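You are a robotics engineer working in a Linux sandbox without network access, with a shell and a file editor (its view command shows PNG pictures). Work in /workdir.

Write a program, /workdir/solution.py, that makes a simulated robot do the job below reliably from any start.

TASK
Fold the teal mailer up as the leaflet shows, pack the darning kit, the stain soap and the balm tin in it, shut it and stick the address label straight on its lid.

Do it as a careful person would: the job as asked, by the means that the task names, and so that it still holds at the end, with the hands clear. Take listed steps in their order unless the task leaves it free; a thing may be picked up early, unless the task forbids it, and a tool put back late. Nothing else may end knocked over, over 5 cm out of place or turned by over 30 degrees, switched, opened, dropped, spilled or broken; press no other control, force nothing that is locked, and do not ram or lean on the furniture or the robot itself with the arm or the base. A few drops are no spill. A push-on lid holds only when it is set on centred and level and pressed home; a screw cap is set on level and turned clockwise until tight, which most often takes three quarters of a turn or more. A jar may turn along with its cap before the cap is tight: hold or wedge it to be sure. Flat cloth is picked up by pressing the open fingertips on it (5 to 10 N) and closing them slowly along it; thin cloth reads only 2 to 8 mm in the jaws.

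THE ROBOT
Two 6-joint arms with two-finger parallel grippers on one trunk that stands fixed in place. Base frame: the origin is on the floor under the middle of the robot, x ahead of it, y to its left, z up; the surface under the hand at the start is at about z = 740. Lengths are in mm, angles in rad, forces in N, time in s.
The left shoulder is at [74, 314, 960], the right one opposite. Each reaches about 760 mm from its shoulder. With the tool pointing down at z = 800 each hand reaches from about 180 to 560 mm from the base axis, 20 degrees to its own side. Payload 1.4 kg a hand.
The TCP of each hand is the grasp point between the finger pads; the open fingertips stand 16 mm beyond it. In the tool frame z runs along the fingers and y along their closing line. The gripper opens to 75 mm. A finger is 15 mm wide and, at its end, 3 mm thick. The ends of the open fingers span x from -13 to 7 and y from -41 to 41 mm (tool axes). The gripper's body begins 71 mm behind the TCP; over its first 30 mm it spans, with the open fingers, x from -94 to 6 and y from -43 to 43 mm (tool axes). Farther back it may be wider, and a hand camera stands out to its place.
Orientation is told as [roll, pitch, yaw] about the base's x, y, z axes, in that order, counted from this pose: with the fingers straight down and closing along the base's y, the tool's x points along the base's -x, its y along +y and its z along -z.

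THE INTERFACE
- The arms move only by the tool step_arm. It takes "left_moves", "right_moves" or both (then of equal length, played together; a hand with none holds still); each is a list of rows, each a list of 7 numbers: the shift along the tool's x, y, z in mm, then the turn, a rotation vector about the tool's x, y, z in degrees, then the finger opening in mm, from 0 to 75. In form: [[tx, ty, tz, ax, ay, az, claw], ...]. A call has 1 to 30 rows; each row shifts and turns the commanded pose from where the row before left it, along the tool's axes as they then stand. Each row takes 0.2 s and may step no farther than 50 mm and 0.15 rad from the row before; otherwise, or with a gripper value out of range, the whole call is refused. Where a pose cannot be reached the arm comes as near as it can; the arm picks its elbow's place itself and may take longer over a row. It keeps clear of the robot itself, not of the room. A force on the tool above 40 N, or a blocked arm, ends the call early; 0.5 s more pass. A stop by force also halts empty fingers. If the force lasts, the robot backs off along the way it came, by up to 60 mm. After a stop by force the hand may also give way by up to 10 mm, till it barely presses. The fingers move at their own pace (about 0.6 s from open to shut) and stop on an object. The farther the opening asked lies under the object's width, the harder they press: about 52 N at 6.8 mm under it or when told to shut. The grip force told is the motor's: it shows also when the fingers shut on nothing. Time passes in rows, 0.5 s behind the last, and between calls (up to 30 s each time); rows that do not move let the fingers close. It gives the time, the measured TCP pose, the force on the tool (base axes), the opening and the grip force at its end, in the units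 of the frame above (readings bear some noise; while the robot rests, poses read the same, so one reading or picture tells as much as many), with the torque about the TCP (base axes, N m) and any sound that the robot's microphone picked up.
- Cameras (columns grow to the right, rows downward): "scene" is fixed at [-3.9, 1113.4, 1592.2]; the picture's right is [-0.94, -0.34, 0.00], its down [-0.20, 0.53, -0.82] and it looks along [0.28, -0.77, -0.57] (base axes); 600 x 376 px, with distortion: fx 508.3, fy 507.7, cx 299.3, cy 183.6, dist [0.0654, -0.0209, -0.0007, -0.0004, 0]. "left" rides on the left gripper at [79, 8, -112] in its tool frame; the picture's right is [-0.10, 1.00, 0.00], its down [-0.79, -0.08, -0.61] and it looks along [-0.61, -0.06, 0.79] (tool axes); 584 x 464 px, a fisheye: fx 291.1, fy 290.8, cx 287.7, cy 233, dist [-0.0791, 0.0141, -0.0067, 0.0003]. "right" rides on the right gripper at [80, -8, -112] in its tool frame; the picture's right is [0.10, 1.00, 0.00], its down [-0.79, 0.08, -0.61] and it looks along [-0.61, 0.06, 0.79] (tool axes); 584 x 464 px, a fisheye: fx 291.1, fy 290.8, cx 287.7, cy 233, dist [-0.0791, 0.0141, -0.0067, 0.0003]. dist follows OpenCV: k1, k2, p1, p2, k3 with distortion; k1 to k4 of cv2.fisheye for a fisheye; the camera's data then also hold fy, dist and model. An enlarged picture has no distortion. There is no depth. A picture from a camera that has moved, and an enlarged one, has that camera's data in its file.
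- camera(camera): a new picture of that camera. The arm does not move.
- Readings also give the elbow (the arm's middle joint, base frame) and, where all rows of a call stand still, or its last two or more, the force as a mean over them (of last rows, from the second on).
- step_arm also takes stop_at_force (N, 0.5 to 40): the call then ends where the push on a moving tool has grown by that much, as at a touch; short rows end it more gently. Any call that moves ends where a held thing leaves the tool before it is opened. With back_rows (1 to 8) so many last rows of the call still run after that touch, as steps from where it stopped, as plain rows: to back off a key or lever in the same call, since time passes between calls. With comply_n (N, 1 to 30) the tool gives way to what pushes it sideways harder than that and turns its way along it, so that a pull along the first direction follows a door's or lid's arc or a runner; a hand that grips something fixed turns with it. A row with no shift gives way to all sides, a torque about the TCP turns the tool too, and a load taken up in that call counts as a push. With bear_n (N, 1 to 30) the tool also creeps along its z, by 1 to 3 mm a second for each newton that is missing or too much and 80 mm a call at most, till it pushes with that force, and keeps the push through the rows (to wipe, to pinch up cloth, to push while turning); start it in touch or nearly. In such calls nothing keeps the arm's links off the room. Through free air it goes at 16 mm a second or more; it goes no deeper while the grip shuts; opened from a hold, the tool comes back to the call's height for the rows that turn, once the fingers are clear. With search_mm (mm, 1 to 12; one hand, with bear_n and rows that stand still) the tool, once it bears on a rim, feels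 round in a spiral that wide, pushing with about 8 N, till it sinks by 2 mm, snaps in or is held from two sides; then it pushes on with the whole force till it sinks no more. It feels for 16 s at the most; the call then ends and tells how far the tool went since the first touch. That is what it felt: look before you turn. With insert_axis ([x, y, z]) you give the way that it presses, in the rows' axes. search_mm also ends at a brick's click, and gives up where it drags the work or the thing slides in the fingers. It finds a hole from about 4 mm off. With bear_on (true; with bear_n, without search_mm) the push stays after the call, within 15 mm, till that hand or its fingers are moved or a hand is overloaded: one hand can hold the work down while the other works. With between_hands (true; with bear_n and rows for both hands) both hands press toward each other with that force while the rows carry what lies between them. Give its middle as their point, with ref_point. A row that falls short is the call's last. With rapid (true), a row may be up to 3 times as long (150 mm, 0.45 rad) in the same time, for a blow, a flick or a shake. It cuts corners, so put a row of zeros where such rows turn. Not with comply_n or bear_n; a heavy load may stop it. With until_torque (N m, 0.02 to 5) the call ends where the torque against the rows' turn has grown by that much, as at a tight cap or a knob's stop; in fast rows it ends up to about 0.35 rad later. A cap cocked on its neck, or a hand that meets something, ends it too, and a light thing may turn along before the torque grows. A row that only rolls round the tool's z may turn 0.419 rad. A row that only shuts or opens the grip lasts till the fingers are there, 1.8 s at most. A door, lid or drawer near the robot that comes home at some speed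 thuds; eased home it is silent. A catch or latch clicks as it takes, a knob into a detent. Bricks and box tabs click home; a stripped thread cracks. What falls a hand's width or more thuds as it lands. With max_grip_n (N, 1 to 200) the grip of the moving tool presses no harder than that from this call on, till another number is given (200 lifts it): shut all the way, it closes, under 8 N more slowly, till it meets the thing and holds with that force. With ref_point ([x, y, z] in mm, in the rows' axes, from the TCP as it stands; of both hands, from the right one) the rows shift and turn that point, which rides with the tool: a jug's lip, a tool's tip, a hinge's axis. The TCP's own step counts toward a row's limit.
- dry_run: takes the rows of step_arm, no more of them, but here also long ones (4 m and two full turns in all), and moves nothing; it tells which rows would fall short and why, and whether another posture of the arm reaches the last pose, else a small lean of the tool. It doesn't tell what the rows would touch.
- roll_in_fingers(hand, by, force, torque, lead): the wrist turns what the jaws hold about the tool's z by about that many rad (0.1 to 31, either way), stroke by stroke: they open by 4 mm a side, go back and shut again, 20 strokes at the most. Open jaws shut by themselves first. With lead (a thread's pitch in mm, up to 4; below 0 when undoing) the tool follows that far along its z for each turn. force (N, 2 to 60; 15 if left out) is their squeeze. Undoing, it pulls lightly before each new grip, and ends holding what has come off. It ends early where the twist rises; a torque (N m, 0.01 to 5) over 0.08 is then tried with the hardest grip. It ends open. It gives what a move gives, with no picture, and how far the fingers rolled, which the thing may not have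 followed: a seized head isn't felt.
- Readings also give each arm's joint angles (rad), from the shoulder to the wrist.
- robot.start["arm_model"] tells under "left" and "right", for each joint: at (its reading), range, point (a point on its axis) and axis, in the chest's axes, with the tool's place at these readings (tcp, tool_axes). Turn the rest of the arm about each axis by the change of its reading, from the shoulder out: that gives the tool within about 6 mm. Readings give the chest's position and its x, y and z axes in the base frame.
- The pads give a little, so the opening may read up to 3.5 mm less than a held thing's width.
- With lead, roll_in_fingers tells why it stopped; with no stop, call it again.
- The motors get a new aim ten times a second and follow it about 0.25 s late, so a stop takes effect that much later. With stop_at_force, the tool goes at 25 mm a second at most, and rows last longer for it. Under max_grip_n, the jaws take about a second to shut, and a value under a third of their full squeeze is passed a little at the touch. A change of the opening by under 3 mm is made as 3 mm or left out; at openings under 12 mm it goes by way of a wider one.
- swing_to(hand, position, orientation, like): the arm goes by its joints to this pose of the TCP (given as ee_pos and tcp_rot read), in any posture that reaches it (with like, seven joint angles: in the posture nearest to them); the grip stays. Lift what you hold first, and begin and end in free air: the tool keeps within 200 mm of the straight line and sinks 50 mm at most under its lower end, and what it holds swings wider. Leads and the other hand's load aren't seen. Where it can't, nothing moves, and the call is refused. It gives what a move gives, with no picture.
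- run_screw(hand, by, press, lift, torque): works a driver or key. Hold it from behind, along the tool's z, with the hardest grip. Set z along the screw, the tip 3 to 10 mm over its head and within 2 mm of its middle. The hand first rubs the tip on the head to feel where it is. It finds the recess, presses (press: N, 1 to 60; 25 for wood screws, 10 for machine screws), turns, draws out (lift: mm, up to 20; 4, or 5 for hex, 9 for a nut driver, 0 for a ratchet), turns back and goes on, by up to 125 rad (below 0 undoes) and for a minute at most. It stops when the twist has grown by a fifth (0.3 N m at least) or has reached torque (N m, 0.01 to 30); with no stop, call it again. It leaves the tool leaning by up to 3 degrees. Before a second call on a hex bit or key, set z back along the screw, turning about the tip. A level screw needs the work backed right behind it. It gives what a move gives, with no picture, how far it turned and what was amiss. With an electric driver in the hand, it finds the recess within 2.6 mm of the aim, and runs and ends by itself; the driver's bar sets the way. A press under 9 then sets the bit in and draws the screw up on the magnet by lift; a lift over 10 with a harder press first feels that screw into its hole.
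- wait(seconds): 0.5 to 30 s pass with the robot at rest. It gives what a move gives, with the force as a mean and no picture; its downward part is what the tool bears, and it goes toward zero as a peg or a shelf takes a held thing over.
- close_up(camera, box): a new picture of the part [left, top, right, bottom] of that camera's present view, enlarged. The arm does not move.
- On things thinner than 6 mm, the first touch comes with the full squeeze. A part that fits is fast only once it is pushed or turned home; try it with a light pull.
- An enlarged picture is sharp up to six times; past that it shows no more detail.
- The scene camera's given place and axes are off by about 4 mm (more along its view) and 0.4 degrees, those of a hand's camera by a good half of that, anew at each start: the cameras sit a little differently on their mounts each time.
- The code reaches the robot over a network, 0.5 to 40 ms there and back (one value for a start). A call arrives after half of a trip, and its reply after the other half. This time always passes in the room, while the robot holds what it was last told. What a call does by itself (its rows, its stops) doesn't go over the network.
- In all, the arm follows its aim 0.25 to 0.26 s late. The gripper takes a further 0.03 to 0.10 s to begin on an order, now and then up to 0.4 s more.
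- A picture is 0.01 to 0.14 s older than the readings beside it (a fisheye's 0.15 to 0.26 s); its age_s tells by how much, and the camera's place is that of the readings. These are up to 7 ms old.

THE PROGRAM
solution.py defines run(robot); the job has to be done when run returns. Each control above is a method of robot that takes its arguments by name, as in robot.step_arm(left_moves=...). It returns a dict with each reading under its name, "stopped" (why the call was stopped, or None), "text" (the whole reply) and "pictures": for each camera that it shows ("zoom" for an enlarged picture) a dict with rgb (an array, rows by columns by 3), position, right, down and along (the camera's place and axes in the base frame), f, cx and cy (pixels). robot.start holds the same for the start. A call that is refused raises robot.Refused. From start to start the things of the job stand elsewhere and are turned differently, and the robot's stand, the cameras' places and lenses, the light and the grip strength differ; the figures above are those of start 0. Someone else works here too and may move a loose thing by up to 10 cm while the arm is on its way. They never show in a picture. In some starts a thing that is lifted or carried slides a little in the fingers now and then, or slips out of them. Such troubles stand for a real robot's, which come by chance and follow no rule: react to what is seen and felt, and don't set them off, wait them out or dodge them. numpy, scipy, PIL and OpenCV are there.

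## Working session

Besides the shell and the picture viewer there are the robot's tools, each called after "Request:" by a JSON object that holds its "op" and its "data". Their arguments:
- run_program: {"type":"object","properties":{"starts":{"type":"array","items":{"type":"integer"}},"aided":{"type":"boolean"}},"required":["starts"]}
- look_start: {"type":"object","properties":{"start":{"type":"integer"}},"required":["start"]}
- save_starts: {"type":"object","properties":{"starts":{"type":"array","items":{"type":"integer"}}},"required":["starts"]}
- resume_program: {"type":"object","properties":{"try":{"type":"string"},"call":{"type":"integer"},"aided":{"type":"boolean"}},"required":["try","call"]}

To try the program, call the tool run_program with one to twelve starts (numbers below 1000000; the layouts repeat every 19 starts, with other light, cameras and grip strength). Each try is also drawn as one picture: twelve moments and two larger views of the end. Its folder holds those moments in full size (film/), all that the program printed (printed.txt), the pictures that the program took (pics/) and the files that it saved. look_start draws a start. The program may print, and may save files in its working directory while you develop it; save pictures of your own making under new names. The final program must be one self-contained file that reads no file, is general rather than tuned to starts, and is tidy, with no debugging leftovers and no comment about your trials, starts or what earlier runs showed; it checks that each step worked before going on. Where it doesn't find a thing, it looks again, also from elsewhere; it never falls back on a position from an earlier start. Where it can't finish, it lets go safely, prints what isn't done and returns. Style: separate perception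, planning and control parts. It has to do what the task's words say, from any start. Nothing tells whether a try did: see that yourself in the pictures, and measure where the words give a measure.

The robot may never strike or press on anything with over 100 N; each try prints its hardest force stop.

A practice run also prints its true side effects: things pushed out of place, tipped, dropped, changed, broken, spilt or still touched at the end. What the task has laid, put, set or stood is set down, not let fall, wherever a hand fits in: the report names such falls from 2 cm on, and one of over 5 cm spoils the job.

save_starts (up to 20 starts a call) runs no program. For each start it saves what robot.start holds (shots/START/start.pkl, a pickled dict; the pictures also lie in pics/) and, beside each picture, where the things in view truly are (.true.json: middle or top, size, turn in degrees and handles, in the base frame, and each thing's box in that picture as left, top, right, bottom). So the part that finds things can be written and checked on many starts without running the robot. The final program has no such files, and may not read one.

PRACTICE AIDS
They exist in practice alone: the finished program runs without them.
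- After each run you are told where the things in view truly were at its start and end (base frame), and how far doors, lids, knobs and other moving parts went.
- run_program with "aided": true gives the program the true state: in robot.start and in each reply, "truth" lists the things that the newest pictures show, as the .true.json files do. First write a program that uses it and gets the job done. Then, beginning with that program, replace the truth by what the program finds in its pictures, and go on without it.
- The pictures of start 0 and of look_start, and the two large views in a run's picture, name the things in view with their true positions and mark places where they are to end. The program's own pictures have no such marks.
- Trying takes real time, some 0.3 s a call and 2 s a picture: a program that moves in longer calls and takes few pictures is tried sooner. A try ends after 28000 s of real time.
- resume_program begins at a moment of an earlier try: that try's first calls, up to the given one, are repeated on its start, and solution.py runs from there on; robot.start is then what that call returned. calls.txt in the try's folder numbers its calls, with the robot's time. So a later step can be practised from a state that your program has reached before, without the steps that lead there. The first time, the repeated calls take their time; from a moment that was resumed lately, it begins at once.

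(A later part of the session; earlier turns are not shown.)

```bash
cd /workdir && cat tplace.py t.py offline.py logs.sh lay.py
```

```text
from offline import *; from stages import *; from lay import layout; import time
S=make_stages()
def setup(n):
    st=pickle.load(open(f'shots/{n}/start.pkl','rb')); L=layout(n); m=L['teal mailer']; l=L['address label']
    r=Room(); r.mailer=Mailer(lying(*m['centre'][:2],m['yaw']+90)); r.label=lying(*l['centre'][:2],l['yaw']+90,75); r.feeder=r.label@pose((38,0,-75)); r.far=apply(r.mailer.T,(316,0,0))[0]+80
    for k in ITEMS: r.items[k]=lying(*L[k]['centre'][:2],L[k]['yaw'])
    return {h:Arm(h,st) for h in SIDE},r
if __name__=='__main__':
  print('   '+''.join('%-20s'%k for k in S))
  for n in map(int,sys.argv[1:]) if sys.argv[1:] else range(19):
    A,r=setup(n); T=r.mailer.T; s='%2d '%n; t=time.time()
    for k,st in S.items():
        G=st.place(A,r.fixed(),T,(lambda G:can_drag(T,G)) if k=='scoop' else None); s+='%3.0f,%4.0f,%3.0f:%3.0f%s   '%(*G[:2,3],heading(G),st.room(A,G,r.fixed()),'*' if np.allclose(G,T) else ' '); T=G
    print(s,'%.0fs'%(time.time()-t),flush=True)
from tplace import *
def why(A,st,T,blocks):
    for i,(m,ways) in enumerate(st.scenes):
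        others=None; print(' scene',i,'outline %.0f'%(clear_of_blocks(st.outline(T,i),blocks)[0]))
        for h,w in ways.items():
            q,b=postures_for(A[h],placed(T,h,w))
            if q is None: print('  ',h,'far'); continue
            c=A[h].chain; m=np.minimum(q-c.range[:,0],c.range[:,1]-q)
            print('  ',h,'joint',' '.join('%d:%.2f'%(r.argmin()+1,r.min()) for r in m),'beam',np.int32(clear_of_blocks(b[:,:-6],[BEAM])),'fixed %.0f'%clear_of_blocks(b,blocks).min(),'' if others is None else 'arms %.0f'%clear_of_balls(b,others).min()); others=b
if __name__=='__main__':
  for n,P in ((5,[(240,-27,-4),(280,10,12),(310,10,12),(330,10,12)]),):
    A,r=setup(n)
    for p in P: print(p); why(A,S['scoop'],lying(*p),r.fixed())
import sys,pickle,glob,numpy as np,cv2
sys.path.insert(0,'/workdir/src')
from things import *; from room import *; from arms import *
np.set_printoptions(precision=1,suppress=True,linewidth=220)
def view_of(d,table=None):
    v=View(dict(rgb=d['rgb'],right=d['pose'][:3,0],down=d['pose'][:3,1],along=d['pose'][:3,2],position=d['pose'][:3,3],f=d['f'][0],fy=d['f'][1],cx=d['centre'][0],cy=d['centre'][1],dist=d['dist'],model='fisheye' if d['fisheye'] else ''))
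    v.clear=np.float32(d['clear']); v.name=d['name']; v.table=None if table is None else table.get(v.name); return v
def rundir(n): return glob.glob('/workdir/runs/%03d_*'%n)[0]
#!/bin/bash
# logs.sh N [grep pattern]: logs of the newest N runs
cd /workdir; for d in $(ls -d runs/*/ | sort -V | tail -${1:-1}); do echo "#### $d"; grep -E "${2:-.}" $d/log.txt | cut -c1-${3:-250}; done
import json,glob,numpy as np,sys,cv2
sys.path.insert(0,'src')
from geom import *
H=[(-131,0),(-129,100),(-127,133),(-113,159),(-66,159),(-64,103),(-64,171),(-58,243),(58,243),(64,171),(64,103),(66,159),(113,159),(127,133),(130,96),(150,125),(186,150),(228,150),(248,92),(296,87),(316,67),(316,0)]
OUT=np.array([(a,b,0) for a,b in H]+[(a,-b,0) for a,b in H[::-1]],float)
def layout(n):
    T={}
    for f in glob.glob(f'shots/{n}/pics/*.true.json'):
        for t in json.load(open(f))['things']: T[t['name']]=t
    return T
if __name__=='__main__':
  tiles=[]
  for n in range(19):
    T=layout(n); m=T['teal mailer']; M=pose((*m['centre'][:2],740),rot(EZ,m['yaw']+90))
    im=np.full((225,310,3),255,np.uint8); px=lambda P:np.int32(np.c_[155-P[:,1]/4,215-P[:,0]/4])
    cv2.fillPoly(im,[px(apply(M,OUT))],(150,150,0))
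    def rect(c,yaw,a,b,col,off=(0,0)):
        P=np.array([(a,b,0),(-a,b,0),(-a,-b,0),(a,-b,0)])/2+(*off,0); cv2.fillPoly(im,[px(apply(pose(c,rot(EZ,yaw)),P))],col)
    for k,a,b,col in(('darning kit',75,48,(180,100,255)),('stain soap',70,40,(0,200,220)),('balm tin',48,48,(0,60,120))):
        rect(T[k]['centre'],T[k]['yaw'],a,b,col)
    if 'address label' in T:
        l=T['address label']; rect(l['centre'],l['yaw'],120,118,(60,60,60),(0,38)); rect(l['centre'],l['yaw'],60,90,(200,200,200))
    for y in(300,-300): cv2.circle(im,tuple(px(np.array([[60,y,0]]))[0].tolist()),8,(0,0,0),-1)
    cv2.rectangle(im,(0,0),(309,224),(0,0,0)); cv2.putText(im,str(n),(4,16),0,.5,(0,0,255),2); tiles.append(im)
  tiles.append(tiles[0]*0)
  cv2.imwrite('v/a.png',np.vstack([np.hstack(tiles[i:i+5]) for i in range(0,20,5)]))
```

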